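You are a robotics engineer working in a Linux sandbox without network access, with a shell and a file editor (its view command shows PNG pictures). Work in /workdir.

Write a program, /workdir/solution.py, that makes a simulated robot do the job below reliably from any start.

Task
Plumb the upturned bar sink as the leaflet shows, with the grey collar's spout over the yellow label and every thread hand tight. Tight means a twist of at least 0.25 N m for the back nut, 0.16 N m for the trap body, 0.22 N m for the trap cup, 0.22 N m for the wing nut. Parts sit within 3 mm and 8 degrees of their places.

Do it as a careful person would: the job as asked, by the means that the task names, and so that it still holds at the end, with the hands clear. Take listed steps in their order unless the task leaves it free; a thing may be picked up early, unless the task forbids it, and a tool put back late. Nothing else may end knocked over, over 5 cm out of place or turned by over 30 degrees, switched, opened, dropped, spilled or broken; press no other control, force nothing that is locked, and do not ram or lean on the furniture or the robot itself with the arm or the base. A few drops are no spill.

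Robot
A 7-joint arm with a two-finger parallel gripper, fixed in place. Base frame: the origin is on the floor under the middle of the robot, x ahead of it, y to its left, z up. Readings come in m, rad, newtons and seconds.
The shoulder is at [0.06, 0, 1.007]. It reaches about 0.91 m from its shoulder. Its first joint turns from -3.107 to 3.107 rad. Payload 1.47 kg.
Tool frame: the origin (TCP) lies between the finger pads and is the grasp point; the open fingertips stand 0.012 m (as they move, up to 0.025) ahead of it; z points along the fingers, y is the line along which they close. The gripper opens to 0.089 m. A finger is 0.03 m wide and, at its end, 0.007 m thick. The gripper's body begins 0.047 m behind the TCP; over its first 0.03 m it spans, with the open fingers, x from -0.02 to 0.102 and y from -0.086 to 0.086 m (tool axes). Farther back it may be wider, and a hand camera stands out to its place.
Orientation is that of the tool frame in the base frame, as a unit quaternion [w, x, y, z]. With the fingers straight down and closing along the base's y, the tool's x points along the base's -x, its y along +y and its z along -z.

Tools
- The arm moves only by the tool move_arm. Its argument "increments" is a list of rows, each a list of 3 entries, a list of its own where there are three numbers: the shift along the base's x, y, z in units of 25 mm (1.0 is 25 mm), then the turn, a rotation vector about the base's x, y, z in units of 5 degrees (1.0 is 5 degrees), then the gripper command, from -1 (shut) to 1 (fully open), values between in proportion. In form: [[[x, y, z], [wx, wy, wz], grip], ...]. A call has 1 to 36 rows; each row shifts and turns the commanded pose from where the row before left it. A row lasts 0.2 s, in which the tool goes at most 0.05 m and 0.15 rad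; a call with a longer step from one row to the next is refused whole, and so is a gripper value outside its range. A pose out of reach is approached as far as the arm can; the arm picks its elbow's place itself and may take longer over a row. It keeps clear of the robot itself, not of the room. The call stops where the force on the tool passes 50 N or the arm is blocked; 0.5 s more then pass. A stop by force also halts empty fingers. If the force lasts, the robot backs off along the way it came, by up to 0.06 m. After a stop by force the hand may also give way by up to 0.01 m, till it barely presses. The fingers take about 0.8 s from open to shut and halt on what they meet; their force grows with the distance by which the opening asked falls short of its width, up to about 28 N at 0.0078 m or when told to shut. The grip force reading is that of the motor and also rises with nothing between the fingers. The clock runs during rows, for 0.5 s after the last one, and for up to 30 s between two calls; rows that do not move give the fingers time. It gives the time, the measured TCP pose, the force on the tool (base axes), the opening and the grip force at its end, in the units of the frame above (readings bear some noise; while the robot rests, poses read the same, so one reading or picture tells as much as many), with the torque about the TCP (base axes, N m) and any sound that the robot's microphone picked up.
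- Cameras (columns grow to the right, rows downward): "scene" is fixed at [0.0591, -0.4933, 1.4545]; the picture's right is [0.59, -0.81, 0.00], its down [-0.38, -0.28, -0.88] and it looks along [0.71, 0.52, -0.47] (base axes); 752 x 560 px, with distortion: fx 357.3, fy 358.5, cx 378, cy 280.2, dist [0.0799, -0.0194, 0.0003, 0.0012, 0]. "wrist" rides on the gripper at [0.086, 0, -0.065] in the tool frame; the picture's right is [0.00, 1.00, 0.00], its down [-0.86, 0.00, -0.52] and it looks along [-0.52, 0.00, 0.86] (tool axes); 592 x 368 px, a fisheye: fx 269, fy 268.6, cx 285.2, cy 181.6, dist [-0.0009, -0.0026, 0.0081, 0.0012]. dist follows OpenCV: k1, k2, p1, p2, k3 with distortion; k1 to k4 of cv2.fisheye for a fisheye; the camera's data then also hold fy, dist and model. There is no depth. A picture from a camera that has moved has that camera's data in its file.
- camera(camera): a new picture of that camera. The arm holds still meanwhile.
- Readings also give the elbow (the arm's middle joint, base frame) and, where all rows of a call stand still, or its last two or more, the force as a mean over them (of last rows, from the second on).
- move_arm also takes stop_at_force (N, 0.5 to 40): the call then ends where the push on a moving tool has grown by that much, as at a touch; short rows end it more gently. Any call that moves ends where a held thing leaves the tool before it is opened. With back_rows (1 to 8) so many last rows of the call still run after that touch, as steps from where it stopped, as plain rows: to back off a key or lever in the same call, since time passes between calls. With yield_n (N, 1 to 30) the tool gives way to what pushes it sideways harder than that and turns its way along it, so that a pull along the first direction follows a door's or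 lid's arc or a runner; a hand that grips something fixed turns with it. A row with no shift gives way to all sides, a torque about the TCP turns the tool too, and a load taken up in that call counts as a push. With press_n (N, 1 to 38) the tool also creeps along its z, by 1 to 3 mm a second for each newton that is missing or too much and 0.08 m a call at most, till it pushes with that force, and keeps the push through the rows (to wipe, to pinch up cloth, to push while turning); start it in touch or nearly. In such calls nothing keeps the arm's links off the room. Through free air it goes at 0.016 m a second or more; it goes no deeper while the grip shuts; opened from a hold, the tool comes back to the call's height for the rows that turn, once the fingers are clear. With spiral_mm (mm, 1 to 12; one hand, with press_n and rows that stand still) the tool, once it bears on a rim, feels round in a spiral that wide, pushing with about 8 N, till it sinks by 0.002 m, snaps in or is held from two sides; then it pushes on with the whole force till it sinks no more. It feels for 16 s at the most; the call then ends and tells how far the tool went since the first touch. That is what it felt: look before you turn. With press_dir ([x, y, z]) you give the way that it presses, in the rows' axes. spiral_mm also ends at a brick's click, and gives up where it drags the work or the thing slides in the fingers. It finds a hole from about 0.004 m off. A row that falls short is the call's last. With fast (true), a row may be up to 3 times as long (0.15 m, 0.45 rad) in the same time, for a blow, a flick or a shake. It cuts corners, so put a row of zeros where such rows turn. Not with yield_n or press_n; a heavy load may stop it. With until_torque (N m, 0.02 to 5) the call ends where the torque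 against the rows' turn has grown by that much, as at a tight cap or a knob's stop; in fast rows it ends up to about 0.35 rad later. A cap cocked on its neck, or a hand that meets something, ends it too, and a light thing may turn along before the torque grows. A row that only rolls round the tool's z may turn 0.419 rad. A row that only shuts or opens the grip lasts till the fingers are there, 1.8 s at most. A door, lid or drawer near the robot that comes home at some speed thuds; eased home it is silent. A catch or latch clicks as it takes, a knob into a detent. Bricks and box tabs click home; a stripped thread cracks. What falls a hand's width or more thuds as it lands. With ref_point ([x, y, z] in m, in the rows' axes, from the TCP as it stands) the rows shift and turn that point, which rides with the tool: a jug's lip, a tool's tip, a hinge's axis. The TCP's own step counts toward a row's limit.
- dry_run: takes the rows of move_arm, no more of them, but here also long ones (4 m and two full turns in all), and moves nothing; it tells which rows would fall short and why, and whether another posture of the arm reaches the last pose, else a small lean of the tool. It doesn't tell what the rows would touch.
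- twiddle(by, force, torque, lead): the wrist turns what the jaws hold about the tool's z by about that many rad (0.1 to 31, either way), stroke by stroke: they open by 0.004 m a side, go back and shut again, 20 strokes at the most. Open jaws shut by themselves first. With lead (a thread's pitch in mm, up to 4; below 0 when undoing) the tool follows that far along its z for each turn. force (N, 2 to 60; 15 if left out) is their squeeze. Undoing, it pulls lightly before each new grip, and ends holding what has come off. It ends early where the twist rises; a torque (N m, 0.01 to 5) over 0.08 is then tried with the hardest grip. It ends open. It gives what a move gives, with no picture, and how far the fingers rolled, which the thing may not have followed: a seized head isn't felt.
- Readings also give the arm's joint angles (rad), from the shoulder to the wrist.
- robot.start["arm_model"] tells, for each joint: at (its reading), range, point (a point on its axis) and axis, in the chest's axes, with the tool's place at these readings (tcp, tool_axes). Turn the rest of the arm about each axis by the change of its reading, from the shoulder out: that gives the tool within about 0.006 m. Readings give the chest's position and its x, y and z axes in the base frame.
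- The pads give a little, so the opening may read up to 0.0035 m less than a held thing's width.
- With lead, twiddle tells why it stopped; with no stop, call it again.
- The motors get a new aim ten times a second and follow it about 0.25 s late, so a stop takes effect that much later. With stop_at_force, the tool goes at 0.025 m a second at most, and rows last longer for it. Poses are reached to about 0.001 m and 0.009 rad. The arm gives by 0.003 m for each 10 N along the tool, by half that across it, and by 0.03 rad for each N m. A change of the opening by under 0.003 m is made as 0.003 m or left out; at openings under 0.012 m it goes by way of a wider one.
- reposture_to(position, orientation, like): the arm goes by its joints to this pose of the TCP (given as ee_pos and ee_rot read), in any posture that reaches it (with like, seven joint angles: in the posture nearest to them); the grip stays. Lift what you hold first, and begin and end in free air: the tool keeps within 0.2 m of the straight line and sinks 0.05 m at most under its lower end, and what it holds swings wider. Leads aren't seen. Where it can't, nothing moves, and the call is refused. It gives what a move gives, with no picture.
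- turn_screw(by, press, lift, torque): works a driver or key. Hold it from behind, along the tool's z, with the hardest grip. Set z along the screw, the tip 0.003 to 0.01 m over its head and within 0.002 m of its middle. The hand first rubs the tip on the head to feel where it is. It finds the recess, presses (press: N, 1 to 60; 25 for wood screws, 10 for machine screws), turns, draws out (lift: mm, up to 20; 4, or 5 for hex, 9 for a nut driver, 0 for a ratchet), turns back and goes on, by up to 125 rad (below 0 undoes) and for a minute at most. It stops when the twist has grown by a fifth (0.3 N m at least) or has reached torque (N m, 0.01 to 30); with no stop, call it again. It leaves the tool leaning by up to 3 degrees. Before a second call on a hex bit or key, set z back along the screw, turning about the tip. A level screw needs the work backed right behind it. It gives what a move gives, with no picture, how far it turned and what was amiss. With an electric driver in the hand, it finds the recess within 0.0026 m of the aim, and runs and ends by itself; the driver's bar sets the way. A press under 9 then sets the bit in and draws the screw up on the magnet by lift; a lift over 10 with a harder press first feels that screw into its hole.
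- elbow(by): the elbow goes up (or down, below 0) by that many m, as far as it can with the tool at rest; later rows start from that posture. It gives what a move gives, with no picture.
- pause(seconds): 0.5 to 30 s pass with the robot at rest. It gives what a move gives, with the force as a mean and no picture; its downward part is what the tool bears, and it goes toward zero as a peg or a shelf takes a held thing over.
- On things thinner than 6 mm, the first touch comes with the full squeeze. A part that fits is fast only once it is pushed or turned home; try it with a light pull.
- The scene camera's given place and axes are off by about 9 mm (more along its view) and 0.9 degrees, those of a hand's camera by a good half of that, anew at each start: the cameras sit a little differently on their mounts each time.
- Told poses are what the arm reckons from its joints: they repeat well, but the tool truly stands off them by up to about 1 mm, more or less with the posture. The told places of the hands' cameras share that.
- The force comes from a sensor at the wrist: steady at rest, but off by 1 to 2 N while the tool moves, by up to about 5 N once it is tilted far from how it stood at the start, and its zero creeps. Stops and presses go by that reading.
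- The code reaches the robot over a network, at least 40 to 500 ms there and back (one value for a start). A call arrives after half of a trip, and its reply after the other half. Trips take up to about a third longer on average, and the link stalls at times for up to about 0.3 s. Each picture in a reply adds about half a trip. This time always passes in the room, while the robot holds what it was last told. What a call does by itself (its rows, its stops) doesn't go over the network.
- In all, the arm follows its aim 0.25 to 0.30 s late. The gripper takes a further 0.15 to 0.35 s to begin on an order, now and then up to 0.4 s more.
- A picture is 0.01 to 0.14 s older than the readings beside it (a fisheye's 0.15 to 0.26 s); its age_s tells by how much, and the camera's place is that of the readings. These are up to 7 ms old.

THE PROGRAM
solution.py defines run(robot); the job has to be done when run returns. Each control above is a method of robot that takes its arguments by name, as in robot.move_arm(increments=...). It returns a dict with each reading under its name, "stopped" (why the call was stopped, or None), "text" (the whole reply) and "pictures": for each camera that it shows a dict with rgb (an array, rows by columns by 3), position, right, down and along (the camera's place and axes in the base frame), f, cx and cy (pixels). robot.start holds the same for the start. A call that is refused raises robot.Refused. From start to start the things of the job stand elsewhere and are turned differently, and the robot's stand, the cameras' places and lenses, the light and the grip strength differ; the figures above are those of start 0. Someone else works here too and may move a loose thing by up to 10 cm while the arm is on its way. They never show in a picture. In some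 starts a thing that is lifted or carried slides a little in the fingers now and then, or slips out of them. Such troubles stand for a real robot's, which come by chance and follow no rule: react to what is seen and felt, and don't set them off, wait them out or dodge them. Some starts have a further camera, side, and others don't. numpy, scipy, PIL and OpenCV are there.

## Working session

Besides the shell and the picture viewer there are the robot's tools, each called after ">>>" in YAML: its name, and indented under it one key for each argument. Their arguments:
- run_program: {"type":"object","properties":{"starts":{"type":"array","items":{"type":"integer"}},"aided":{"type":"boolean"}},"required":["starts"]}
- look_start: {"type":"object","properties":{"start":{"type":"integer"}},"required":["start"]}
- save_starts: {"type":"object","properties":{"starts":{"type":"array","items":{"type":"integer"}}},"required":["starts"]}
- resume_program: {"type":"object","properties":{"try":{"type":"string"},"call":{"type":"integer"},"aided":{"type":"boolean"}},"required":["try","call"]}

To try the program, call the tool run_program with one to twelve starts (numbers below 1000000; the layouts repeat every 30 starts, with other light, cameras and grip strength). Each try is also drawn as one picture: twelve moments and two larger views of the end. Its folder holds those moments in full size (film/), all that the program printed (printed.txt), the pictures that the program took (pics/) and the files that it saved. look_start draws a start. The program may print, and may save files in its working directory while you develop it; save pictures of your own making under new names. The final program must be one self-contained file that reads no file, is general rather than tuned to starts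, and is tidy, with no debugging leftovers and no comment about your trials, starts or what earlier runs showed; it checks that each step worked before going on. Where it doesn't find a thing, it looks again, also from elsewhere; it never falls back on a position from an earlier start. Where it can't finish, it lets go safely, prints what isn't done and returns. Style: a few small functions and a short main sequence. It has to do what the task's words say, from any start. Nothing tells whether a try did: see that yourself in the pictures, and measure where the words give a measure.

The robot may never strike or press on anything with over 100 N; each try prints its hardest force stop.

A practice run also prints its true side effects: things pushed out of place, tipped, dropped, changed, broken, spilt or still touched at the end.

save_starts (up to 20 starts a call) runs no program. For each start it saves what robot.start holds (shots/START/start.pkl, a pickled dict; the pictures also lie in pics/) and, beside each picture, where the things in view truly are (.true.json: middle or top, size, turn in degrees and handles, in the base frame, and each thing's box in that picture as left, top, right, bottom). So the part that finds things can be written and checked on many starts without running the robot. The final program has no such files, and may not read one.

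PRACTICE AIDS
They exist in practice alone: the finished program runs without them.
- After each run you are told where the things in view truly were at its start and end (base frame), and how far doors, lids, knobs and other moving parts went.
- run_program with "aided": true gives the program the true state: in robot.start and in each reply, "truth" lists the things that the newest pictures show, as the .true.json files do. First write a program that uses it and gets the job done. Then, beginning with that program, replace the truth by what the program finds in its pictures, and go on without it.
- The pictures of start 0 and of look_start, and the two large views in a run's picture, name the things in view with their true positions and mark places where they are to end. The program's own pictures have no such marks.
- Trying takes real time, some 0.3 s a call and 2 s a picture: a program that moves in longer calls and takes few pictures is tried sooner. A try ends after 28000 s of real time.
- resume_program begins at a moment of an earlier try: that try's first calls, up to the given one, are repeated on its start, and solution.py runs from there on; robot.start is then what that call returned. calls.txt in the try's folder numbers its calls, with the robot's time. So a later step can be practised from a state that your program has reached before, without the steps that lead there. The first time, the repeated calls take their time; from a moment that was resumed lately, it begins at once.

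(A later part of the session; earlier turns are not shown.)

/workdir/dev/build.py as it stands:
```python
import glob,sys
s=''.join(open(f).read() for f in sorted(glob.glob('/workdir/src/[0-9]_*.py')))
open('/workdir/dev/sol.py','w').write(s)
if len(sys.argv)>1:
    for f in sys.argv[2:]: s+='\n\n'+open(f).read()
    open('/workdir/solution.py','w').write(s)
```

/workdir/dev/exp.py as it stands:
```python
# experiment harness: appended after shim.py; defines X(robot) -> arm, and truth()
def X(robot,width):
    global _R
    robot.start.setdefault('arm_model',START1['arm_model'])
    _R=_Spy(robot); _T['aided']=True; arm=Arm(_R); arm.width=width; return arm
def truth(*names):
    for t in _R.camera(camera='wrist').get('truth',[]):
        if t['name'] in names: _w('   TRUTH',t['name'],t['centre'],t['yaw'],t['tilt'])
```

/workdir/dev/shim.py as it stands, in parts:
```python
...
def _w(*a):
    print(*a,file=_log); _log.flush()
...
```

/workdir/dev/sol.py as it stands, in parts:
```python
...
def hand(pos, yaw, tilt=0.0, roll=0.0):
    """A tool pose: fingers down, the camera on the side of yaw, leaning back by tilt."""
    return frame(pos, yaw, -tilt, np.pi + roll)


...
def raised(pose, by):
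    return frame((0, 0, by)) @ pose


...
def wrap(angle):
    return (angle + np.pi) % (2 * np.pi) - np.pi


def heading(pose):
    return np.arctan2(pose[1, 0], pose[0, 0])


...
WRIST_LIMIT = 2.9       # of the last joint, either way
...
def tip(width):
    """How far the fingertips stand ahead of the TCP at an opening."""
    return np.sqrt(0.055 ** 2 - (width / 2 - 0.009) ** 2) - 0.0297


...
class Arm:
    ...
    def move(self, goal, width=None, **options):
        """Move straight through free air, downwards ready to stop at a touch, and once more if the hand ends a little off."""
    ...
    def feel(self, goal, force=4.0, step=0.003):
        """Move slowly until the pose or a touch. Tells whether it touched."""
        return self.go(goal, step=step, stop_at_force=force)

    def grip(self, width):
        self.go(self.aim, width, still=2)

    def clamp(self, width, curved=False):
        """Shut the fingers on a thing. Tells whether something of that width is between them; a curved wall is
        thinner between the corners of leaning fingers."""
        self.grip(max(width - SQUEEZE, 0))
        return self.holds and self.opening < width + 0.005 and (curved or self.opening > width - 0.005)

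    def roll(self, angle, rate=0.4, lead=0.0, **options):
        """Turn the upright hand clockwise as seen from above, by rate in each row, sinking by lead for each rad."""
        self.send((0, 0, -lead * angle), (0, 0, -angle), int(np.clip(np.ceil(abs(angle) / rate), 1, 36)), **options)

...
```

```bash
cd /workdir; for r in 008 009 010 011; do d=$(ls -d runs/${r}_* | head -1); echo "== $d"; awk '/^def run/{f=1} f' $d/solution.py | cut -c1-170 | head -24; done; echo; head -c 2500 runs/009_*/printed.txt; ls start0 start0/pics; cat dev/start1.py | cut -c1-200
```

```text
== runs/008_start1
def run(robot):
    a=A(robot,0.0)
    Z=np.array([0,0,1.]); O=np.zeros(3)
    for i in range(3):
        a.rows(O,Z*0.5,2,1,'ccw',press_n=4); a.truth('wing nut')
    for i in range(6):
        a.rows(O,-Z*np.pi/6,2,1,'cw',press_n=4); a.truth('wing nut')
    for k in range(3):
        a.grip(0.056); a.truth('wing nut')
        a.rows(O,Z*np.pi,8,1,'back'); a.grip(0.0); a.truth('wing nut')
        a.rows(O,-Z*np.pi,10,1,'cw',press_n=2,until_torque=0.15); a.truth('wing nut','bar sink')
== runs/009_start1
def run(robot):
    a=A(robot,0.0)
    Z=np.array([0,0,1.]); O=np.zeros(3); stud=np.array([0.4763,0.1277])
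    a.rows(O,O,8,0,'press',press_n=4); a.truth('wing nut')
    a.rows(O,-Z*1.1,4,1,'cw',press_n=3); a.truth('wing nut')
    z=a.p[2]+0.009; y0=-1.545-1.1+np.pi
    a.grip(0.026); a.z(z+0.014)
    for k in range(16):
        a.go([*stud,z+0.014],down(y0-1.5),w=0.016); a.go([*stud,z+0.014],down(y0)); a.go([*stud,z],step=0.007,tag='in')
        a.grip(0.0)
        r=a.rows(-Z*0.000625,-Z*np.pi,16,0,'cw',until_torque=0.08); a.truth('wing nut','bar sink')
        if r['stopped']: break
        z-=0.000625
        a.grip(0.016,''); a.z(z+0.014)
    for i in range(14):
        a.rows(O,-Z*0.04,1,2,'more')
        if abs(a.s['torque'][2])>0.36: break
    a.truth('wing nut','bar sink','blue washer','clamp disc')
    a.grip(0.016); a.z(0.83); a.truth('wing nut','bar sink')
    a.go([*stud,0.83],down(-1.5)); a.go([*stud,0.83],down(0)); a.go([*(stud+[0,-0.03]),0.83],down(1.596),w=0.0); 
    a.z(0.775,step=0.002,stop_at_force=3,tag='cam')
    a.z(0.83); a.go([*(stud+[0.03,0.0]),0.83])
    a.z(0.775,step=0.002,stop_at_force=3,tag='cam')
== runs/010_start1
def run(robot):
    a=A(robot,0.0)
    Z=np.array([0,0,1.]); O=np.zeros(3); stud=np.array([0.476,0.1277])
    a.z(0.83); z=0.796; y0=np.radians(39)
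    for k in range(4):
        a.go([*stud,z+0.014],down(y0-0.7),w=0.016); a.go([*stud,z+0.014],down(y0)); a.go([*stud,z],step=0.007,tag='in')
        a.grip(0.0)
        for i in range(20):
            a.rows(O,-Z*np.pi/20,1,2,'more')
            if abs(a.s['torque'][2])>0.1: break
        a.truth('wing nut')
        if abs(a.s['torque'][2])>0.1: break
        a.grip(0.016,''); a.z(z+0.014)
    for i in range(24):
        a.rows(O,-Z*0.03,1,2,'fin')
        if abs(a.s['torque'][2])>0.36: break
    a.truth('wing nut','bar sink','blue washer','clamp disc')
    a.grip(0.016); a.z(0.83); a.truth('wing nut','bar sink')
    a.go([*stud,0.83],down(0)); a.go([*(stud+[0,-0.02]),0.83],down(1.596),w=0.0); a.z(0.81)
    a.go([*(stud+[0,0.02]),0.81],step=0.002,stop_at_force=2.5,tag='cam'); a.truth('bar sink')
    a.go([*(stud+[0,-0.02]),0.81])
== runs/011_start1
def run(robot):
    a=A(robot,0.0)
    Z=np.array([0,0,1.]); O=np.zeros(3); stud=np.array([0.476,0.1277]); tail=np.array([0.4727,0.2729])
    a.z(0.83); z=0.795; y0=np.radians(39)
    for k in range(3):
        a.go([*stud,z+0.012],down(y0),w=0.013); a.go([*stud,z],step=0.006,tag='in')
        for i in range(23):
            a.rows(O,-Z*0.15,1,0,'more')
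            if abs(a.s['torque'][2])>0.1: break
        a.truth('wing nut')
        if abs(a.s['torque'][2])>0.1: break
        a.z(z+0.012); a.go([*stud,z+0.012],down(y0-1.5))
    for i in range(24):
        a.rows(O,-Z*0.03,1,0,'fin')
        if abs(a.s['torque'][2])>0.36: break
    a.truth('wing nut','bar sink','blue washer','clamp disc')
    a.rows(O,Z*0.2,2); a.z(0.83); a.truth('wing nut','bar sink')
    a.via([0.402,0.5375,0.80],1.555,w=0.068)
    a.z(0.754+tip(0.058),step=0.01); a.pic()
    a.grip(0.056); a.pic()
    a.z(0.80,step=0.01,tag='up'); a.truth('black gasket')
    a.via([*tail,0.925],0.8); a.fine(); a.truth('black gasket')
    a.z(0.841+tip(0.058),step=0.002,stop_at_force=3,tag='down'); a.truth('black gasket')
    a.grip(0.068); a.z(0.93,step=0.02); a.truth('black gasket','bar sink')

press t=92.2 p=[0.476, 0.1278, 0.7942] yaw=-1.545 F=[0.0, 0.1, -0.3] T=[-0.02, -0.01, 0.0] o=0.018 g=27.8 j7=1.824  mean force: [-0.71, 0.07, 1.13]
   TRUTH wing nut [0.476, 0.127, 0.776] 93.0 1 [0.04, 0.018, 0.02]
cw t=94.2 p=[0.476, 0.1275, 0.7926] yaw=-2.649 F=[-1.5, -0.6, 2.4] T=[0.02, -0.04, 0.01] o=0.018 g=28.0 j7=2.896 
   TRUTH wing nut [0.476, 0.127, 0.774] 30.0 0 [0.04, 0.018, 0.02]
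grip t=96.2 p=[0.4764, 0.1275, 0.7915] yaw=-2.649 F=[0.4, -0.8, 0.9] T=[0.08, 0.04, 0.01] o=0.026 g=0.0 j7=2.889  mean force: [-0.06, -0.76, 1.34]
in t=105.0 p=[0.4763, 0.128, 0.8002] yaw=0.499 F=[0.7, -0.1, 1.1] T=[0.05, 0.01, 0.0] o=0.016 g=0.0 j7=-0.188 
grip t=106.8 p=[0.4761, 0.128, 0.8003] yaw=0.499 F=[0.1, -0.4, 0.7] T=[0.0, -0.03, -0.02] o=0.004 g=26.0 j7=-0.187  mean force: [0.25, -0.14, 0.59]
cw t=112.3 p=[0.4753, 0.1271, 0.7996] yaw=-2.642 F=[-2.2, -1.8, 1.0] T=[0.03, -0.01, 0.04] o=0.004 g=26.0 j7=2.873 
   TRUTH bar sink [0.474, 0.238, 0.818] -89.0 0 [0.3, 0.23, 0.156]
   TRUTH wing nut [0.476, 0.128, 0.774] -151.0 0 [0.04, 0.018, 0.02]
in t=123.2 p=[0.476, 0.1282, 0.8002] yaw=0.495 F=[0.2, 0.0, -0.4] T=[0.0, 0.04, 0.0] o=0.016 g=0.1 j7=-0.19 
grip t=124.9 p=[0.4758, 0.1279, 0.8] yaw=0.505 F=[0.2, -0.2, -0.3] T=[-0.05, 0.03, 0.02] o=0.004 g=26.4 j7=-0.199  mean force: [0.19, -0.14, -0.24]
cw t=130.1 p=[0.4754, 0.1275, 0.7991] yaw=-2.642 F=[-2.5, -1.6, -0.1] T=[0.0, -0.06, 0.04] o=0.004 g=25.8 j7=2.847 
   TRUTH bar sink [0.474, 0.238, 0.818] -89.0 0 [0.3, 0.23, 0.156]
   TRUTH wing nut [0.476, 0.128, 0.773] 29.0 0 [0.04, 0.018, 0.02]
in t=141.3 p=[0.4762, 0.1276, 0.8003] yaw=0.501 F=[0.3, 0.2, 0.0] T=[-0.04, 0.04, 0.0] o=0.016 g=0.0 j7=-0.216 
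grip t=143.0 p=[0.4761, 0.1278, 0.8004] yaw=0.501 F=[-0.1, 0.6, 0.0] T=[0.04, 0.03, 0.01] o=0.004 g=26.0 j7=-0.216  mean force: [-0.07, 0.5, 0.11]
cw t=148.6 p=[0.4757, 0.1272, 0.7997] yaw=-2.646 F=[-2.9, -1.6, 0.8] T=[0.05, -0.03, 0.03] o=0.004 g=25.6 j7=2.827 
   TRUTH bar sink [0.474, 0.237, 0.818] -89.0 0 [0.3, 0.23, 0.156]
   TRUTH wing nut [0.476, 0.128, 0.772] -151.0 0 [0.04, 0.018, 0.02]
in t=159.4 p=[0.476, 0.1281, 0.8002] yaw=0.501 F=[0.3, 0.3, 0.2] T=[-0.04, 0.04, 0.0] o=0.016 g=0.1 j7=-0.234 
grip t=161.3 p=[0.4759, 0.1279, 0.8001] yaw=0.501 F=[0.4, -0.6, 0.2] T=[0.01, 0.02, 0.0] o=0.004 g=26.0 j7=-0.234  mean force: [0.24, -0.1, 0.02]
cw t=166.8 p=[0.4754, 0.1273, 0.7993] yaw=-2.644 F=[-2.5, -1.2, 0.5] T=[-0.08, 0.0, 0.04] o=0.004 g=25.6 j7=2.8 
   TRUTH bar sink [0.474, 0.238, 0.818] -89.0 0 [0.3, 0.23start0:
pics

start0/pics:
000_scene.json
000_scene.png
000_wrist.json
000_wrist.png
START1={'arm_model': {'at': [-0.60406, -0.50684, 0.27, 2.11569, 0.1302, 1.51774, 2.76757],
               'axis': [[0.0, 0.0, 1.0], [0.568, 0.8231, 0.0], [-0.3996, 0.2757, 0.8743], [0.3555, 0.9257, -0.1295], [0.9297, -0.3645, -0.053], [0.365, 0.931, 0.0002], [0.0002, 0.0001, -1.0]],
               'point': [[0.06, 0.0, 0.0], [0.06, 0.0, 0.0], [-0.0571, 0.0808, 0.2562], [-0.0127, 0.0672, 0.2807], [0.3132, -0.0498, 0.3393], [0.3132, -0.0498, 0.3393], [0.3839, -0.0775, 0.2423]],
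               'range': [[-3.05433, 3.05433], [-2.02458, 2.05949], [-3.05433, 3.05433], [-0.05236, 3.15905], [-3.05433, 3.05433], [-1.65806, 3.10669], [-3.05433, 3.05433]],
               'slides': [False, False, False, False, False, False, False],
               'tcp': [0.384, -0.0775, 0.0925],
               'tool_axes': [[-1.0, -0.0003, -0.0002], [-0.0003, 1.0, 0.0001], [0.0002, 0.0001, -1.0]]},
 'chest axes': [[1.0, 0.0004, 0.0], [-0.0004, 1.0, 0.0], [0.0, 0.0, 1.0]],
 'chest position': [-0.0001, -0.0002, 1.007]}
```

```bash
cd /workdir; cat > dev/x1.py <<'EOF'
def run(robot):
    arm=X(robot,0.03); stud=np.array([0.5082,0.1755]); foot=0.7643
    truth('wing nut','bar sink')
    wings=heading(arm.pose); done=False
    for k in range(14):
        low=np.r_[stud,foot+0.006+tip(0.018)]
        arm.grip(0.025)
        arm.move(raised(arm.aim,low[2]+0.019-arm.aim[2,3]))
        start=(arm.joints[6]+wrap(heading(arm.pose)-wings)+WRIST_LIMIT)%np.pi-WRIST_LIMIT
        arm.roll(start-arm.joints[6],0.15,until_torque=0.1)
        arm.move(raised(hand(low,heading(arm.aim)),0.019)); arm.feel(hand(low,heading(arm.aim))); zero=arm.twist
        if not arm.clamp(0.018): _w('no clamp'); break
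        for i in range(8 if k in(0,5,9,10) else 1):
            arm.roll(np.pi/8 if k in(0,5,9,10) else np.pi,0.1,0.0002,until_torque=0.08)
            if arm.stopped: done=True; break
        foot-=0.000625; wings=heading(arm.pose); truth('wing nut','bar sink')
        if done: break
    for i in range(25):
        arm.roll(0.03,still=2)
        if arm.twist-zero>0.45: break
    truth('wing nut','bar sink'); arm.grip(0.025); arm.move(raised(arm.aim,0.04)); truth('wing nut','bar sink')
EOF
python3 dev/build.py x dev/shim.py dev/start1.py dev/exp.py dev/x1.py
```

```text
(no output)
```

>>> resume_program:
  try: "052_start322"
  call: 158
  aided: true

```text
start 322: the program ran to its end; ended at 434 s after 71 calls; force stops 0; side effects: none; picture: runs/053_start322/film.png
truly, at the start (base frame, m): bar sink middle [0.615, 0.149, 0.818], turned 166.0 degrees; black gasket middle [0.523, 0.425, 0.758], turned -52.0 degrees; overflow collar middle [0.738, 0.363, 0.749], turned 84.0 degrees; black gasket middle [0.57, 0.365, 0.758], turned -52.0 degrees; dip tube middle [0.505, -0.224, 0.777], turned -34.0 degrees; red seal middle [0.583, 0.471, 0.758], turned -52.0 degrees; blue washer middle [0.63, 0.411, 0.758], turned -52.0 degrees; clamp disc middle [0.691, -0.238, 0.744], turned 16.0 degrees; back nut middle [0.769, 0.479, 0.746], turned 179.0 degrees; trap body middle [0.665, -0.114, 0.765], turned -29.0 degrees; trap cup middle [0.513, -0.079, 0.768], turned 55.0 degrees; wing nut middle [0.555, -0.17, 0.75], turned 16.0 degrees
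truly, at the end (base frame, m): bar sink middle [0.615, 0.149, 0.818], turned 166.0 degrees; black gasket middle [0.523, 0.425, 0.758], turned -52.0 degrees; overflow collar middle [0.738, 0.363, 0.749], turned 84.0 degrees; black gasket middle [0.57, 0.365, 0.758], turned -52.0 degrees; dip tube middle [0.505, -0.224, 0.777], turned -34.0 degrees; red seal middle [0.583, 0.471, 0.758], turned -52.0 degrees; clamp disc middle [0.509, 0.176, 0.752], turned -156.0 degrees; back nut middle [0.769, 0.479, 0.746], turned 179.0 degrees; trap body middle [0.665, -0.114, 0.765], turned -29.0 degrees; trap cup middle [0.513, -0.079, 0.768], turned 55.0 degrees; wing nut middle [0.508, 0.175, 0.772], turned 55.0 degrees; seal rest middle [0.576, 0.418, 0.748], turned -52.0 degrees; waste leaflet middle [0.964, 0.209, 0.873], turned -106.0 degrees
```

```bash
cd /workdir; wc -l src/*; cat src/3_arm*; cat dev/x1.py
```

```text
  348 src/1_model.py
  190 src/2_sight.py
  187 src/3_arm.py
  234 src/4_bench.py
  308 src/5_pick.py
  325 src/6_fit.py
 1592 total

# ---------------------------------------------------------------- the arm

WRIST_LIMIT = 2.9       # of the last joint, either way
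SQUEEZE = 0.011         # the fingers are told to shut by this much less than a part's width
CAMERA = (0.086, 0, -0.065)
CROSSING = 0.56         # the wrist keeps within this radius while the arm swings round


def tip(width):
    """How far the fingertips stand ahead of the TCP at an opening."""
    return np.sqrt(0.055 ** 2 - (width / 2 - 0.009) ** 2) - 0.0297


def hand_balls(width, tool):
    """Balls that cover the fingers, the gripper and the camera at a tool pose, each as its middle and radius."""
    finger = [(x, width / 2 + y, z, radius) for x in (-0.011, 0, 0.011) for y, z, radius in (
        (0.004, tip(width) - 0.004, 0.004), (0.006, tip(width) - 0.018, 0.007), (0.013, -0.02, 0.012), (0.029, -0.04, 0.013))]
    body = [(0, 0.035, -0.075, 0.03), (0, 0, -0.13, 0.045), (0.045, 0, -0.1, 0.025), (0.086, 0, -0.085, 0.027)]
    balls = np.vstack([np.array(finger + body) * (1, side, 1, 1) for side in (1, -1)])
    return np.c_[carry(tool, balls[:, :3]), balls[:, 3]]


class Arm:
    """The robot, with the pose that it was last told (aim) and the one that it reads (pose)."""

    def __init__(self, robot):
        self.robot, start = robot, robot.start
        model, chest = start["arm_model"], frame(start["chest position"])
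        chest[:3, :3] = np.transpose(start["chest axes"])
        self.zero, self.limits = np.array(model["at"]), np.array(model["range"]).T
        self.pivots, self.axes = carry(chest, model["point"]), unit(np.array(model["axis"]) @ chest[:3, :3].T)
        self.tool = frame(carry(chest, model["tcp"]))
        self.tool[:3, :3] = chest[:3, :3] @ np.transpose(model["tool_axes"])
        self.width = start["opening"]
        self.read(start)
        self.aim = self.pose

    def read(self, reply):
        w, x, y, z = reply["ee_rot"]
        self.pose = frame(reply["ee_pos"])
        self.pose[:3, :3] = Rotation.from_quat([x, y, z, w]).as_matrix()
        self.joints, self.opening = np.array(reply["joint angles"]), reply["opening"]
        self.twist, self.stopped = reply["torque"][2], reply["stopped"]
        self.holds = reply["grip_force"] > 0.7 and self.opening > 0.002

    def chain(self, joints):
        """The tool's pose, and each joint's pivot and axis."""
        pose, pivots, axes = np.eye(4), [], []
        turns = Rotation.from_rotvec(self.axes * (joints - self.zero)[:, None]).as_matrix()
        for turn, pivot, axis in zip(turns, self.pivots, self.axes):
            pivots.append(carry(pose, pivot))
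            axes.append(pose[:3, :3] @ axis)
            pose = pose @ np.vstack([np.c_[turn, pivot - turn @ pivot], (0, 0, 0, 1)])
        return pose @ self.tool, np.array(pivots), np.array(axes)

    def bearing(self, pos):
        return np.arctan2(*(pos[:2] - self.pivots[0, :2])[::-1])

    def outwards(self, pose, by):
        return frame(by * unit(pose[:2, 3] - self.pivots[0, :2])) @ pose

    def posture(self, goal, joints=None):
        """Joint angles for a pose, near to some others or else with the elbow up, or None."""
        if joints is None:
            bearing = self.bearing(goal[:3, 3])
            side = np.sign(np.sin(np.arctan2(goal[1, 2], goal[0, 2]) - bearing))
            joints = np.array([bearing, 0.3, 0, 1.5, 0, 1, wrap(bearing - heading(goal))] if goal[2, 2] < -0.3 else
                              [bearing - 0.5 * side, 0.6, 0, 2.1, 1.6 * side, 1.6, -2.8 * side])
        for _ in range(40):
            pose, pivots, axes = self.chain(joints)
            error = between(pose, goal) * (1, 1, 1, 0.3, 0.3, 0.3)
            if norm(error) < 0.0005:
                return joints
            rates = np.r_[np.cross(axes, pose[:3, 3] - pivots).T, 0.3 * axes.T] * (1, 1, 0, 1, 1, 1, 1)
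            change = rates.T @ np.linalg.solve(rates @ rates.T + 1e-4 * np.eye(6), error)
            joints = np.clip(joints + change * min(1, 0.4 / abs(change).max()), *self.limits)
        return None

    def reaches(self, goal):
        """Whether a pose can be held with something to spare in the arm's length and in the wrist."""
        postures = (self.posture(self.outwards(goal, by)) for by in (0.008, 0))
        return all(joints is not None and abs(joints[6]) < WRIST_LIMIT + 0.05 and joints[5] > 0.15 for joints in postures)

    def balls(self, goal, width, joints=None):
        """Balls that cover the hand and the forearm at a pose, with the arm in about some posture."""
        pose, pivots, axes = self.chain(self.posture(goal) if joints is None else joints)
        pivots += (goal - pose)[:3, 3]
        spans = (pivots[3:5], pivots[5] + np.outer((-0.05, 0.05), axes[5]), carry(goal, [(0, 0, -0.15), (0, 0, -0.27)]))
        links = np.vstack([np.linspace(*span, 6) for span in spans])
        return np.vstack([hand_balls(width, goal), np.c_[links, np.full(len(links), 0.045)]])

    def send(self, shift, turn, count, still=0, **options):
        """Shift and turn the aim in some equal rows, then stand still for some. Tells whether the call was stopped."""
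        grip = float(np.clip(self.width / 0.0444 - 1, -1, 1))
        row = [(np.divide(shift, count) / 0.025).tolist(), (np.degrees(turn) / count / 5).tolist(), grip]
        self.read(self.robot.move_arm(increments=[row] * count + [[[0, 0, 0], [0, 0, 0], grip]] * still, **options))
        if self.stopped or "press_n" in options:
            self.aim = self.pose
        else:
            self.aim = frame(self.aim[:3, 3]) @ nudge(np.r_[shift, turn]) @ frame(-self.aim[:3, 3]) @ self.aim
        return bool(self.stopped)

    def go(self, goal, width=None, step=0.04, still=0, **options):
        """Move straight to a pose. Tells whether the call was stopped."""
        self.width = self.width if width is None else width
        shift, turn = np.split(between(self.aim, goal), 2)
        count = int(np.clip(np.ceil(max(norm(shift) / step, norm(turn) / 0.13)), 1, 36 - still))
        return self.send(shift, turn, count, still, **options)

    def move(self, goal, width=None, **options):
        """Move straight through free air, downwards ready to stop at a touch, and once more if the hand ends a little off."""
        if goal[2, 3] < self.aim[2, 3] - 0.002:
            options.setdefault("stop_at_force", 8)
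        for _ in range(2):
            stopped = self.go(goal, width, **options)
            miss = norm((goal - self.pose)[:3, 3])
            if miss < 0.0016 and not stopped:
                return
            self.aim = self.pose
            if stopped or miss > 0.012:
                raise Trouble(f"the hand did not get through ({self.stopped})")

    def feel(self, goal, force=4.0, step=0.003):
        """Move slowly until the pose or a touch. Tells whether it touched."""
        return self.go(goal, step=step, stop_at_force=force)

    def grip(self, width):
        self.go(self.aim, width, still=2)

    def clamp(self, width, curved=False):
        """Shut the fingers on a thing. Tells whether something of that width is between them; a curved wall is
        thinner between the corners of leaning fingers."""
        self.grip(max(width - SQUEEZE, 0))
        return self.holds and self.opening < width + 0.005 and (curved or self.opening > width - 0.005)

    def roll(self, angle, rate=0.4, lead=0.0, **options):
        """Turn the upright hand clockwise as seen from above, by rate in each row, sinking by lead for each rad."""
        self.send((0, 0, -lead * angle), (0, 0, -angle), int(np.clip(np.ceil(abs(angle) / rate), 1, 36)), **options)

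    def settle(self, goal, point):
        """Creep until a point that rides with the tool stands where it does at the goal."""
        for _ in range(4):
            error = carry(goal, point) - carry(self.pose, point)
            if norm(error[:2]) < 0.0004:
                break
            self.send(0.6 * error, (0, 0, 0), 1, still=1)
        self.aim = goal

    def way_up(self, pose, height):
        """Poses that lead from a pose up to a height, drawing in as far as the arm's length asks."""
        way = [pose]
        while way[-1][2, 3] < height - 0.001:
            near_limit = self.posture(self.outwards(way[-1], 0.1)) is None
            above = raised(way[-1], min(height - way[-1][2, 3], 0.07 if near_limit else 1))
            way.append(next((p for p in (self.outwards(above, -by) for by in np.arange(0, 0.12, 0.01))
                             if self.posture(self.outwards(p, 0.008)) is not None), above))
        wrist = norm(carry(way[-1], (0, 0, -0.2))[:2] - self.pivots[0, :2])
        return way[1:] + [self.outwards(way[-1], CROSSING - wrist)] * int(wrist > CROSSING + 0.005)

    def swing(self, goal, joints, splits=2):
        """Go to a pose by the joints, in two halves if the robot finds no way at once."""
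        x, y, z, w = Rotation.from_matrix(goal[:3, :3]).as_quat()
        try:
            self.read(self.robot.reposture_to(position=goal[:3, 3].tolist(), orientation=[w, x, y, z], like=joints.tolist()))
        except self.robot.Refused:
            if not splits:
                raise Trouble("the arm finds no way there") from None
            middle = (self.joints + joints) / 2
            half_way = self.chain(middle)[0]
            self.swing(raised(half_way, (goal - half_way)[2, 3]), middle, splits - 1)
            self.swing(goal, joints, splits - 1)
        self.aim = self.pose if self.stopped else goal
        if self.stopped:
            raise Trouble(f"a move was stopped ({self.stopped})")

    def travel(self, goal, height, width=None):
        """Rise to a height, swing over and come down to a pose, ready to stop at a touch."""
        for pose in self.way_up(self.aim, height):
            self.move(pose)
        first, *rest = [goal, *self.way_up(goal, height)][::-1]
        joints = self.posture(first)
        if joints is None:
            raise Trouble("a pose is out of reach")
        self.swing(first, joints)
        for pose in rest or [goal]:
            self.move(pose, width, stop_at_force=8)
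def run(robot):
    arm=X(robot,0.03); stud=np.array([0.5082,0.1755]); foot=0.7643
    truth('wing nut','bar sink')
    wings=heading(arm.pose); done=False
    for k in range(14):
        low=np.r_[stud,foot+0.006+tip(0.018)]
        arm.grip(0.025)
        arm.move(raised(arm.aim,low[2]+0.019-arm.aim[2,3]))
        start=(arm.joints[6]+wrap(heading(arm.pose)-wings)+WRIST_LIMIT)%np.pi-WRIST_LIMIT
        arm.roll(start-arm.joints[6],0.15,until_torque=0.1)
        arm.move(raised(hand(low,heading(arm.aim)),0.019)); arm.feel(hand(low,heading(arm.aim))); zero=arm.twist
        if not arm.clamp(0.018): _w('no clamp'); break
        for i in range(8 if k in(0,5,9,10) else 1):
            arm.roll(np.pi/8 if k in(0,5,9,10) else np.pi,0.1,0.0002,until_torque=0.08)
            if arm.stopped: done=True; break
        foot-=0.000625; wings=heading(arm.pose); truth('wing nut','bar sink')
        if done: break
    for i in range(25):
        arm.roll(0.03,still=2)
        if arm.twist-zero>0.45: break
    truth('wing nut','bar sink'); arm.grip(0.025); arm.move(raised(arm.aim,0.04)); truth('wing nut','bar sink')
```

```bash
cd /workdir; cat src/6_fit*
```

```text
# ---------------------------------------------------------------- fitting

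ATTEMPTS = 8
FIRST_STROKE = 1.2      # turned under a light push, so that a thread catches
FORK = 0.013            # opening of the fingers astride the wing nut's wings
FORK_PLAY = 0.3
HOOK_SLANT = 0.18       # of a rubber ring that is hooked over its post
PUSHES = [(0, 22), (1.57, 25), (0.8, 30), (-0.8, 38)]      # turn of the hand, force


def facings(bench, step):
    """Yaws in which the hand may work at a step's place, the best first: at the tail, the way that a held part is going."""
    sink = bench.poses[SINK]
    if step.part is WING_NUT:
        return heading(sink) + FIRST_STROKE / 2 + np.array([0, np.pi])
    if step.post:
        return heading(sink) + np.array([0, -0.1, 0.1, -0.2, 0.2, -0.3, 0.3, -0.45, 0.45])
    way = (sink - bench.arm.aim)[:3, 3] * bool(bench.held)
    return sorted(bench.arm.bearing(sink[:3, 3]) + np.array([0, 0.6, -0.6, 1.2, -1.2, 1.8, -1.8]), key=lambda yaw: -way @ frame((), yaw)[:3, 0])


def roomiest(bench, step, tools, width, turns=(0,)):
    """Of some poses, the first that the arm reaches with room for the hand and for some turns of the wrist, or None."""
    arm, but = bench.arm, () if step.post else (SINK,)
    tools = [tool for tool in tools if arm.reaches(tool) and max(abs(arm.posture(tool)[6] + turns)) < WRIST_LIMIT + 0.05]
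    rooms = [min(bench.clearance(arm.balls(tool, width) + (0, 0, 0.005, 0), but), 0.006) for tool in tools]
    return tools[np.argmax(rooms)] if tools and max(rooms) > -0.002 else None


def approach(bench, step, hold, spare=0.0):
    """The tool pose at which the held part comes to rest on its place with some turn of the wrist to spare, or None."""
    foot = bench.post(step, step.rests)
    if step.yaw is None:
        tools = [hold.tool(foot, yaw) for yaw in facings(bench, step)]
    else:
        tools = [frame(foot, heading(bench.poses[SINK]) + step.yaw) @ inv(hold.inside)]
    return roomiest(bench, step, tools, hold.opening, (-spare, FIRST_STROKE * bool(step.turn) + spare))


def sight_post(bench, step, tool, mouth):
    """Come to over a tool pose at a step's place and follow the sink by a mouth there. Gives the picture."""
    if step.post and not bench.held:
        bring(bench, raised(tool, bench.cruise(0) - tool[2, 3]))
        bench.track_sink(bench.look(), mouth)
        bench.arm.move(tool)
    else:
        bring(bench, tool if step.post else tool @ frame((-0.05, 0, 0)))
    view = bench.look()
    bench.track_sink(view, mouth)
    return view


def line_up(bench, step):
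    """Carry the held part to just over its place. Gives the pose at which it will rest."""
    arm, hold = bench.arm, bench.held
    goal = approach(bench, step, hold)
    if goal is None:
        raise Trouble("the hand finds no room at its place")
    check_hold(bench, sight_post(bench, step, raised(goal, step.rim - step.rests + 0.045), step.mouth))
    if step.yaw is None:
        goal = hold.tool(bench.post(step, step.rests), heading(goal))
    else:
        goal = frame(bench.post(step, step.rests), heading(bench.poses[SINK]) + step.yaw) @ inv(hold.inside)
    if step.part.soft:
        goal = hooked(goal, hold)
    arm.move(raised(goal, step.rim - step.rests + 0.025), step=0.015)
    above = raised(goal, step.rim - step.rests + 0.007 + 0.005 * step.part.soft)
    arm.move(above, step=0.01, stop_at_force=5)
    arm.settle(above, hold.inside[:3, 3])
    return goal


def lower(bench, step, goal):
    """Let a rigid part down over its post, feeling for the way if it catches."""
    arm, hold = bench.arm, bench.held

    def high():
        return (arm.pose @ hold.inside)[2, 3] > step.rests + 0.002

    arm.feel(goal, step=0.002)
    if high():
        arm.send((0, 0, 0), (0, 0, 0), 8, press_n=4)
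    if high() and (arm.pose @ hold.inside)[2, 3] > step.rim - 0.004:
        arm.send((0, 0, 0), (0, 0, 0), 3, press_n=8, spiral_mm=3)
    if high():
        arm.feel(raised(arm.pose, goal[2, 3] - arm.pose[2, 3] - 0.003), 10, step=0.002)
    if high():
        raise Trouble("it does not go down over its place")
    felt = (arm.pose @ hold.inside)[:2, 3] - bench.post(step, 0)[:2]
    bench.poses[SINK] = frame(felt) @ bench.poses[SINK]


def hooked(tool, hold):
    """The tool pose that slants a ring about its middle, its free side low and a little beyond the post."""
    side = np.sign(hold.inside[1, 3])
    middle = frame(hold.inside[:3, 3])
    return tool @ middle @ frame((0, 0.002 * side, 0), 0, 0, HOOK_SLANT * side) @ inv(middle)


def hook_on(bench, step, goal):
    """Lower a slanted rubber ring till the finger in it is on the rim, and draw its free side against the post."""
    arm, hold = bench.arm, bench.held
    back = unit((goal[:3, 3] - carry(goal, hold.inside[:3, 3] * (0, 1, 0))) * (1, 1, 0))
    arm.feel(raised(goal, -0.005), 3, step=0.002)
    note("hook", step.part, arm.pose @ hold.inside)
    if (arm.pose @ hold.inside)[2, 3] > step.rim + 0.002:
        raise Trouble("it does not go over its post")
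    arm.go(frame(0.003 * back) @ raised(goal, (arm.pose - goal)[2, 3]), step=0.001)
    arm.feel(raised(arm.aim, -0.003), 3, step=0.002)
    note("hook", step.part, arm.pose @ hold.inside)


def put_on(bench, step):
    """Bring a step's part onto its post, start its thread if it has one, and let go."""
    arm = bench.arm
    fetch(bench, step)
    goal = line_up(bench, step)
    (hook_on if step.part.soft else lower)(bench, step, goal)
    if step.turn:
        foot = carry(arm.pose, bench.held.inside[:3, 3]) - arm.pose[:3, 3]
        arm.roll(FIRST_STROKE, 0.12, press_n=4, until_torque=0.15, ref_point=foot.tolist())
    bench.turned = FIRST_STROKE
    let_go(bench)


def foot_height(bench, step):
    """How far down its thread a part has come."""
    return step.rests + (step.seat - step.rests) * min(bench.turned / step.turn, 1) if step.turn else step.seat


def look_again(bench, step):
    """Follow the sink with the part on its post. Gives the picture."""
    arm, part, foot = bench.arm, step.part, foot_height(bench, step)
    top = max(step.rim + 0.005, foot + part.height)
    tool = roomiest(bench, step, [hand(bench.post(step, top + 0.065), yaw) for yaw in facings(bench, step)], arm.width)
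    if tool is None:
        raise Trouble("the hand finds no room at its place")
    mouth = step.mouth if part.crown is None else placed(part.crown, frame((0, 0, foot - TABLE)))
    return sight_post(bench, step, tool, mouth)


def aim_spout(bench, step):
    """Look where the collar's spout points, and turn the collar till it is over the label."""
    arm, part, yaw = bench.arm, step.part, heading(bench.poses[SINK]) + step.yaw
    grip = hand(bench.post(step, step.seat + part.tips + tip(part.width)), yaw)
    for _ in range(4):
        arm.travel(raised(grip, 0.08), bench.cruise(), part.width + 0.015)
        pose, share = trace(bench.look(), part.outline, frame(bench.post(step, step.seat), yaw), 0.003, np.arange(-0.5, 0.5, 0.03))
        off = wrap(heading(pose) - yaw)
        note("spout", part, pose, share=share, off=np.degrees(off))
        if arm.feel(grip @ frame((), -off)) or not arm.clamp(part.width) or share < 0.25:
            raise Trouble("it is not on its seat")
        arm.roll(off, 0.05)
        arm.grip(part.width + 0.015)
        if abs(off) < 0.05:
            return
    raise Trouble("its spout does not come over the label")


def push_home(bench, step):
    """Push a part down with the fingertips until it is felt on its seat, harder and from other sides if it sticks."""
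    arm, part, facing = bench.arm, step.part, heading(bench.arm.aim)
    top = step.seat + part.height
    for turn, force in PUSHES:
        sides = [hand(bench.post(step, top + tip(step.push)), facing + turn * part.soft - flip) for flip in (0, np.pi)]
        goal = roomiest(bench, step, sorted(sides, key=lambda side: abs(wrap(heading(side) - facing))), step.push)
        if goal is None:
            continue
        clear = raised(goal, max(step.rim - top, 0) + 0.015)
        arm.roll(arm.posture(goal)[6] - arm.joints[6])
        arm.move(clear, step.push, still=2)
        arm.settle(clear, (0, 0, 0))
        arm.feel(raised(goal, -0.0004 * force - 0.002), force)
        over = arm.pose[2, 3] - tip(arm.opening) - top
        note("push", part, arm.pose, over=1000 * over)
        if arm.go(clear, step.push + 0.012, step=0.015):
            arm.move(clear, step=0.015)
        if abs(over) < 0.0022:
            return
        if over < 0:
            raise Trouble("it is not on its post")
    raise Trouble("it does not go down to its seat")


def stroke(arm, step, free_run, zero):
    """Turn on to the wrist's limit: briskly for a free run, then slowly, and in small steps once the twist rises.
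    Tells whether the thread is tight."""
    lead, small_steps = (step.rests - step.seat) / step.turn, 0
    if free_run > 0.2:
        arm.roll(min(free_run, WRIST_LIMIT - arm.joints[6]), 0.25, lead, until_torque=0.15)
    for _ in range(60):
        if arm.twist - zero >= step.twist:
            return True
        room = WRIST_LIMIT - arm.joints[6]
        if room < 0.05:
            break
        small_steps = 6 if arm.stopped or arm.twist - zero > 0.09 else small_steps - 1
        if small_steps > 0:
            arm.roll(0.03, still=2)
        else:
            arm.roll(min(room, 2.3), 0.065, lead, until_torque=0.08)
    return False


def grip_again(bench, step, foot):
    """Turn the open hand back and grip a round part anew. Gives the twist that the open hand reads."""
    arm, part = bench.arm, step.part
    arm.grip(part.width + 0.013)
    arm.roll(-WRIST_LIMIT - arm.joints[6])
    goal = hand(bench.post(step, foot + part.tips + tip(part.width)), heading(arm.aim))
    arm.move(raised(goal, max((arm.aim - goal)[2, 3], 0)))
    arm.move(goal, stop_at_force=6)
    arm.settle(goal, (0, 0, 0))
    zero = arm.twist
    if not arm.clamp(part.width):
        raise Trouble("it is not on its place")
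    return zero


def fork_again(bench, step, foot, wings):
    """Lift the fingers off the wing nut, turn back and set them astride its wings, which lie about along the yaw wings."""
    arm, low = bench.arm, bench.post(step, foot + 0.0125 + tip(FORK))
    arm.move(raised(arm.aim, max(low[2] + 0.013 - arm.aim[2, 3], 0)))
    start = (arm.joints[6] + wrap(heading(arm.pose) - wings) + WRIST_LIMIT) % np.pi - WRIST_LIMIT
    arm.roll(start - arm.joints[6])
    for yaw in heading(arm.aim) - np.array([0, 0.3, 0.6, -0.3, -0.6]):
        arm.move(raised(hand(low, yaw), 0.013), FORK, still=2, stop_at_force=8)
        zero = arm.twist
        if not arm.feel(hand(low, yaw)) or arm.pose[2, 3] < low[2] + 0.002:
            return zero
    raise Trouble("the fingers do not go astride its wings")


def tighten(bench, step, view):
    """Screw a part down stroke by stroke until the wrist feels the twist asked."""
    arm, part, play = bench.arm, step.part, FORK_PLAY * (step.part is WING_NUT)
    if play:
        seen, share = trace(view, part.outline, frame(bench.post(step, foot_height(bench, step))), 0.003, part.yaws(0.1))
        note("wings", part, seen, share=share, brass=likeness([view], bench.white_point, part.colour, placed(circle(0.0067, 0.011), seen)[None, :, :3]).mean())
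        if likeness([view], bench.white_point, part.colour, placed(circle(0.0067, 0.011), seen)[None, :, :3]).mean() < 0.1:
            raise Trouble("it is not on its post")
        wings = heading(seen)
    limit, tight = max(bench.turned, step.turn) + 10, False
    while not tight and bench.turned < limit:
        foot = foot_height(bench, step)
        zero = fork_again(bench, step, foot, wings) if play else grip_again(bench, step, foot)
        start = arm.joints[6]
        tight = stroke(arm, step, step.turn - bench.turned - 2, zero)
        bench.turned += arm.joints[6] - start - play
        wings = heading(arm.pose) + play
        note("stroke", step.part, arm.pose, turned=bench.turned, twist=arm.twist - zero)
    if play:
        arm.roll(-play)
    else:
        arm.grip(part.width + 0.013)
    if not tight or bench.turned < 0.75 * step.turn:
        raise Trouble("its thread does not run to a tight seat")


def finish(bench, step):
    """Bring a part that is on its post to its seat."""
    bench.top = max(bench.top, step.rests + step.part.height)
    view = look_again(bench, step)
    if step.part is COLLAR:
        aim_spout(bench, step)
    if step.push:
        push_home(bench, step)
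    if step.turn:
        tighten(bench, step, view)


def free_hand(bench):
    arm = bench.arm
    arm.aim = arm.pose
    if bench.held and arm.holds:
        set_aside(bench)
    elif arm.holds:
        arm.grip(arm.opening + 0.012)
    bench.held = None


def fit(bench, step):
    """Do a step. After any trouble, look at the whole table again. A part that was let go on its post is twice taken
    to be there, and so is one that lies nowhere else."""
    bench.turned, bench.in_vain, bench.missed, bench.before, bench.after, on_post = 0.0, [], [], [], [], 0
    for attempt in range(ATTEMPTS):
        try:
            if attempt or not bench.form(step.part):
                free_hand(bench)
                bench.survey((0, 0.12, -0.12)[attempt % 3], step.part if attempt and not bench.form(step.part) else None)
            if not on_post and (bench.form(step.part) or seek(bench, step)):
                put_on(bench, step)
                on_post = 2
            finish(bench, step)
        except (Trouble, bench.arm.robot.Refused) as trouble:
            print(f"{step.part.name}: {trouble}")
            on_post = max(on_post - 1, 0)
        else:
            bench.loose.remove(step.part)
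            bench.stack.append((step.plan, step.seat + step.part.height))
            note("fitted", step.part, None)
            return True
    return False


def withdraw(bench):
    """Put down whatever is still held, and lift the hand clear."""
    arm = bench.arm
    try:
        free_hand(bench)
    except (Trouble, arm.robot.Refused):
        arm.feel(raised(arm.pose, TABLE - arm.pose[2, 3]), 3, step=0.02)
        arm.grip(arm.opening + 0.012)
    for pose in arm.way_up(arm.pose, bench.cruise(0.06)):
        arm.go(pose)


def run(robot):
    bench, to_do = Bench(Arm(robot)), list(STEPS)
    while to_do and fit(bench, to_do[0]):
        to_do.pop(0)
    withdraw(bench)
    print(f"Not done: {', '.join(step.part.name for step in to_do)}" if to_do else "All parts are fitted.")
```

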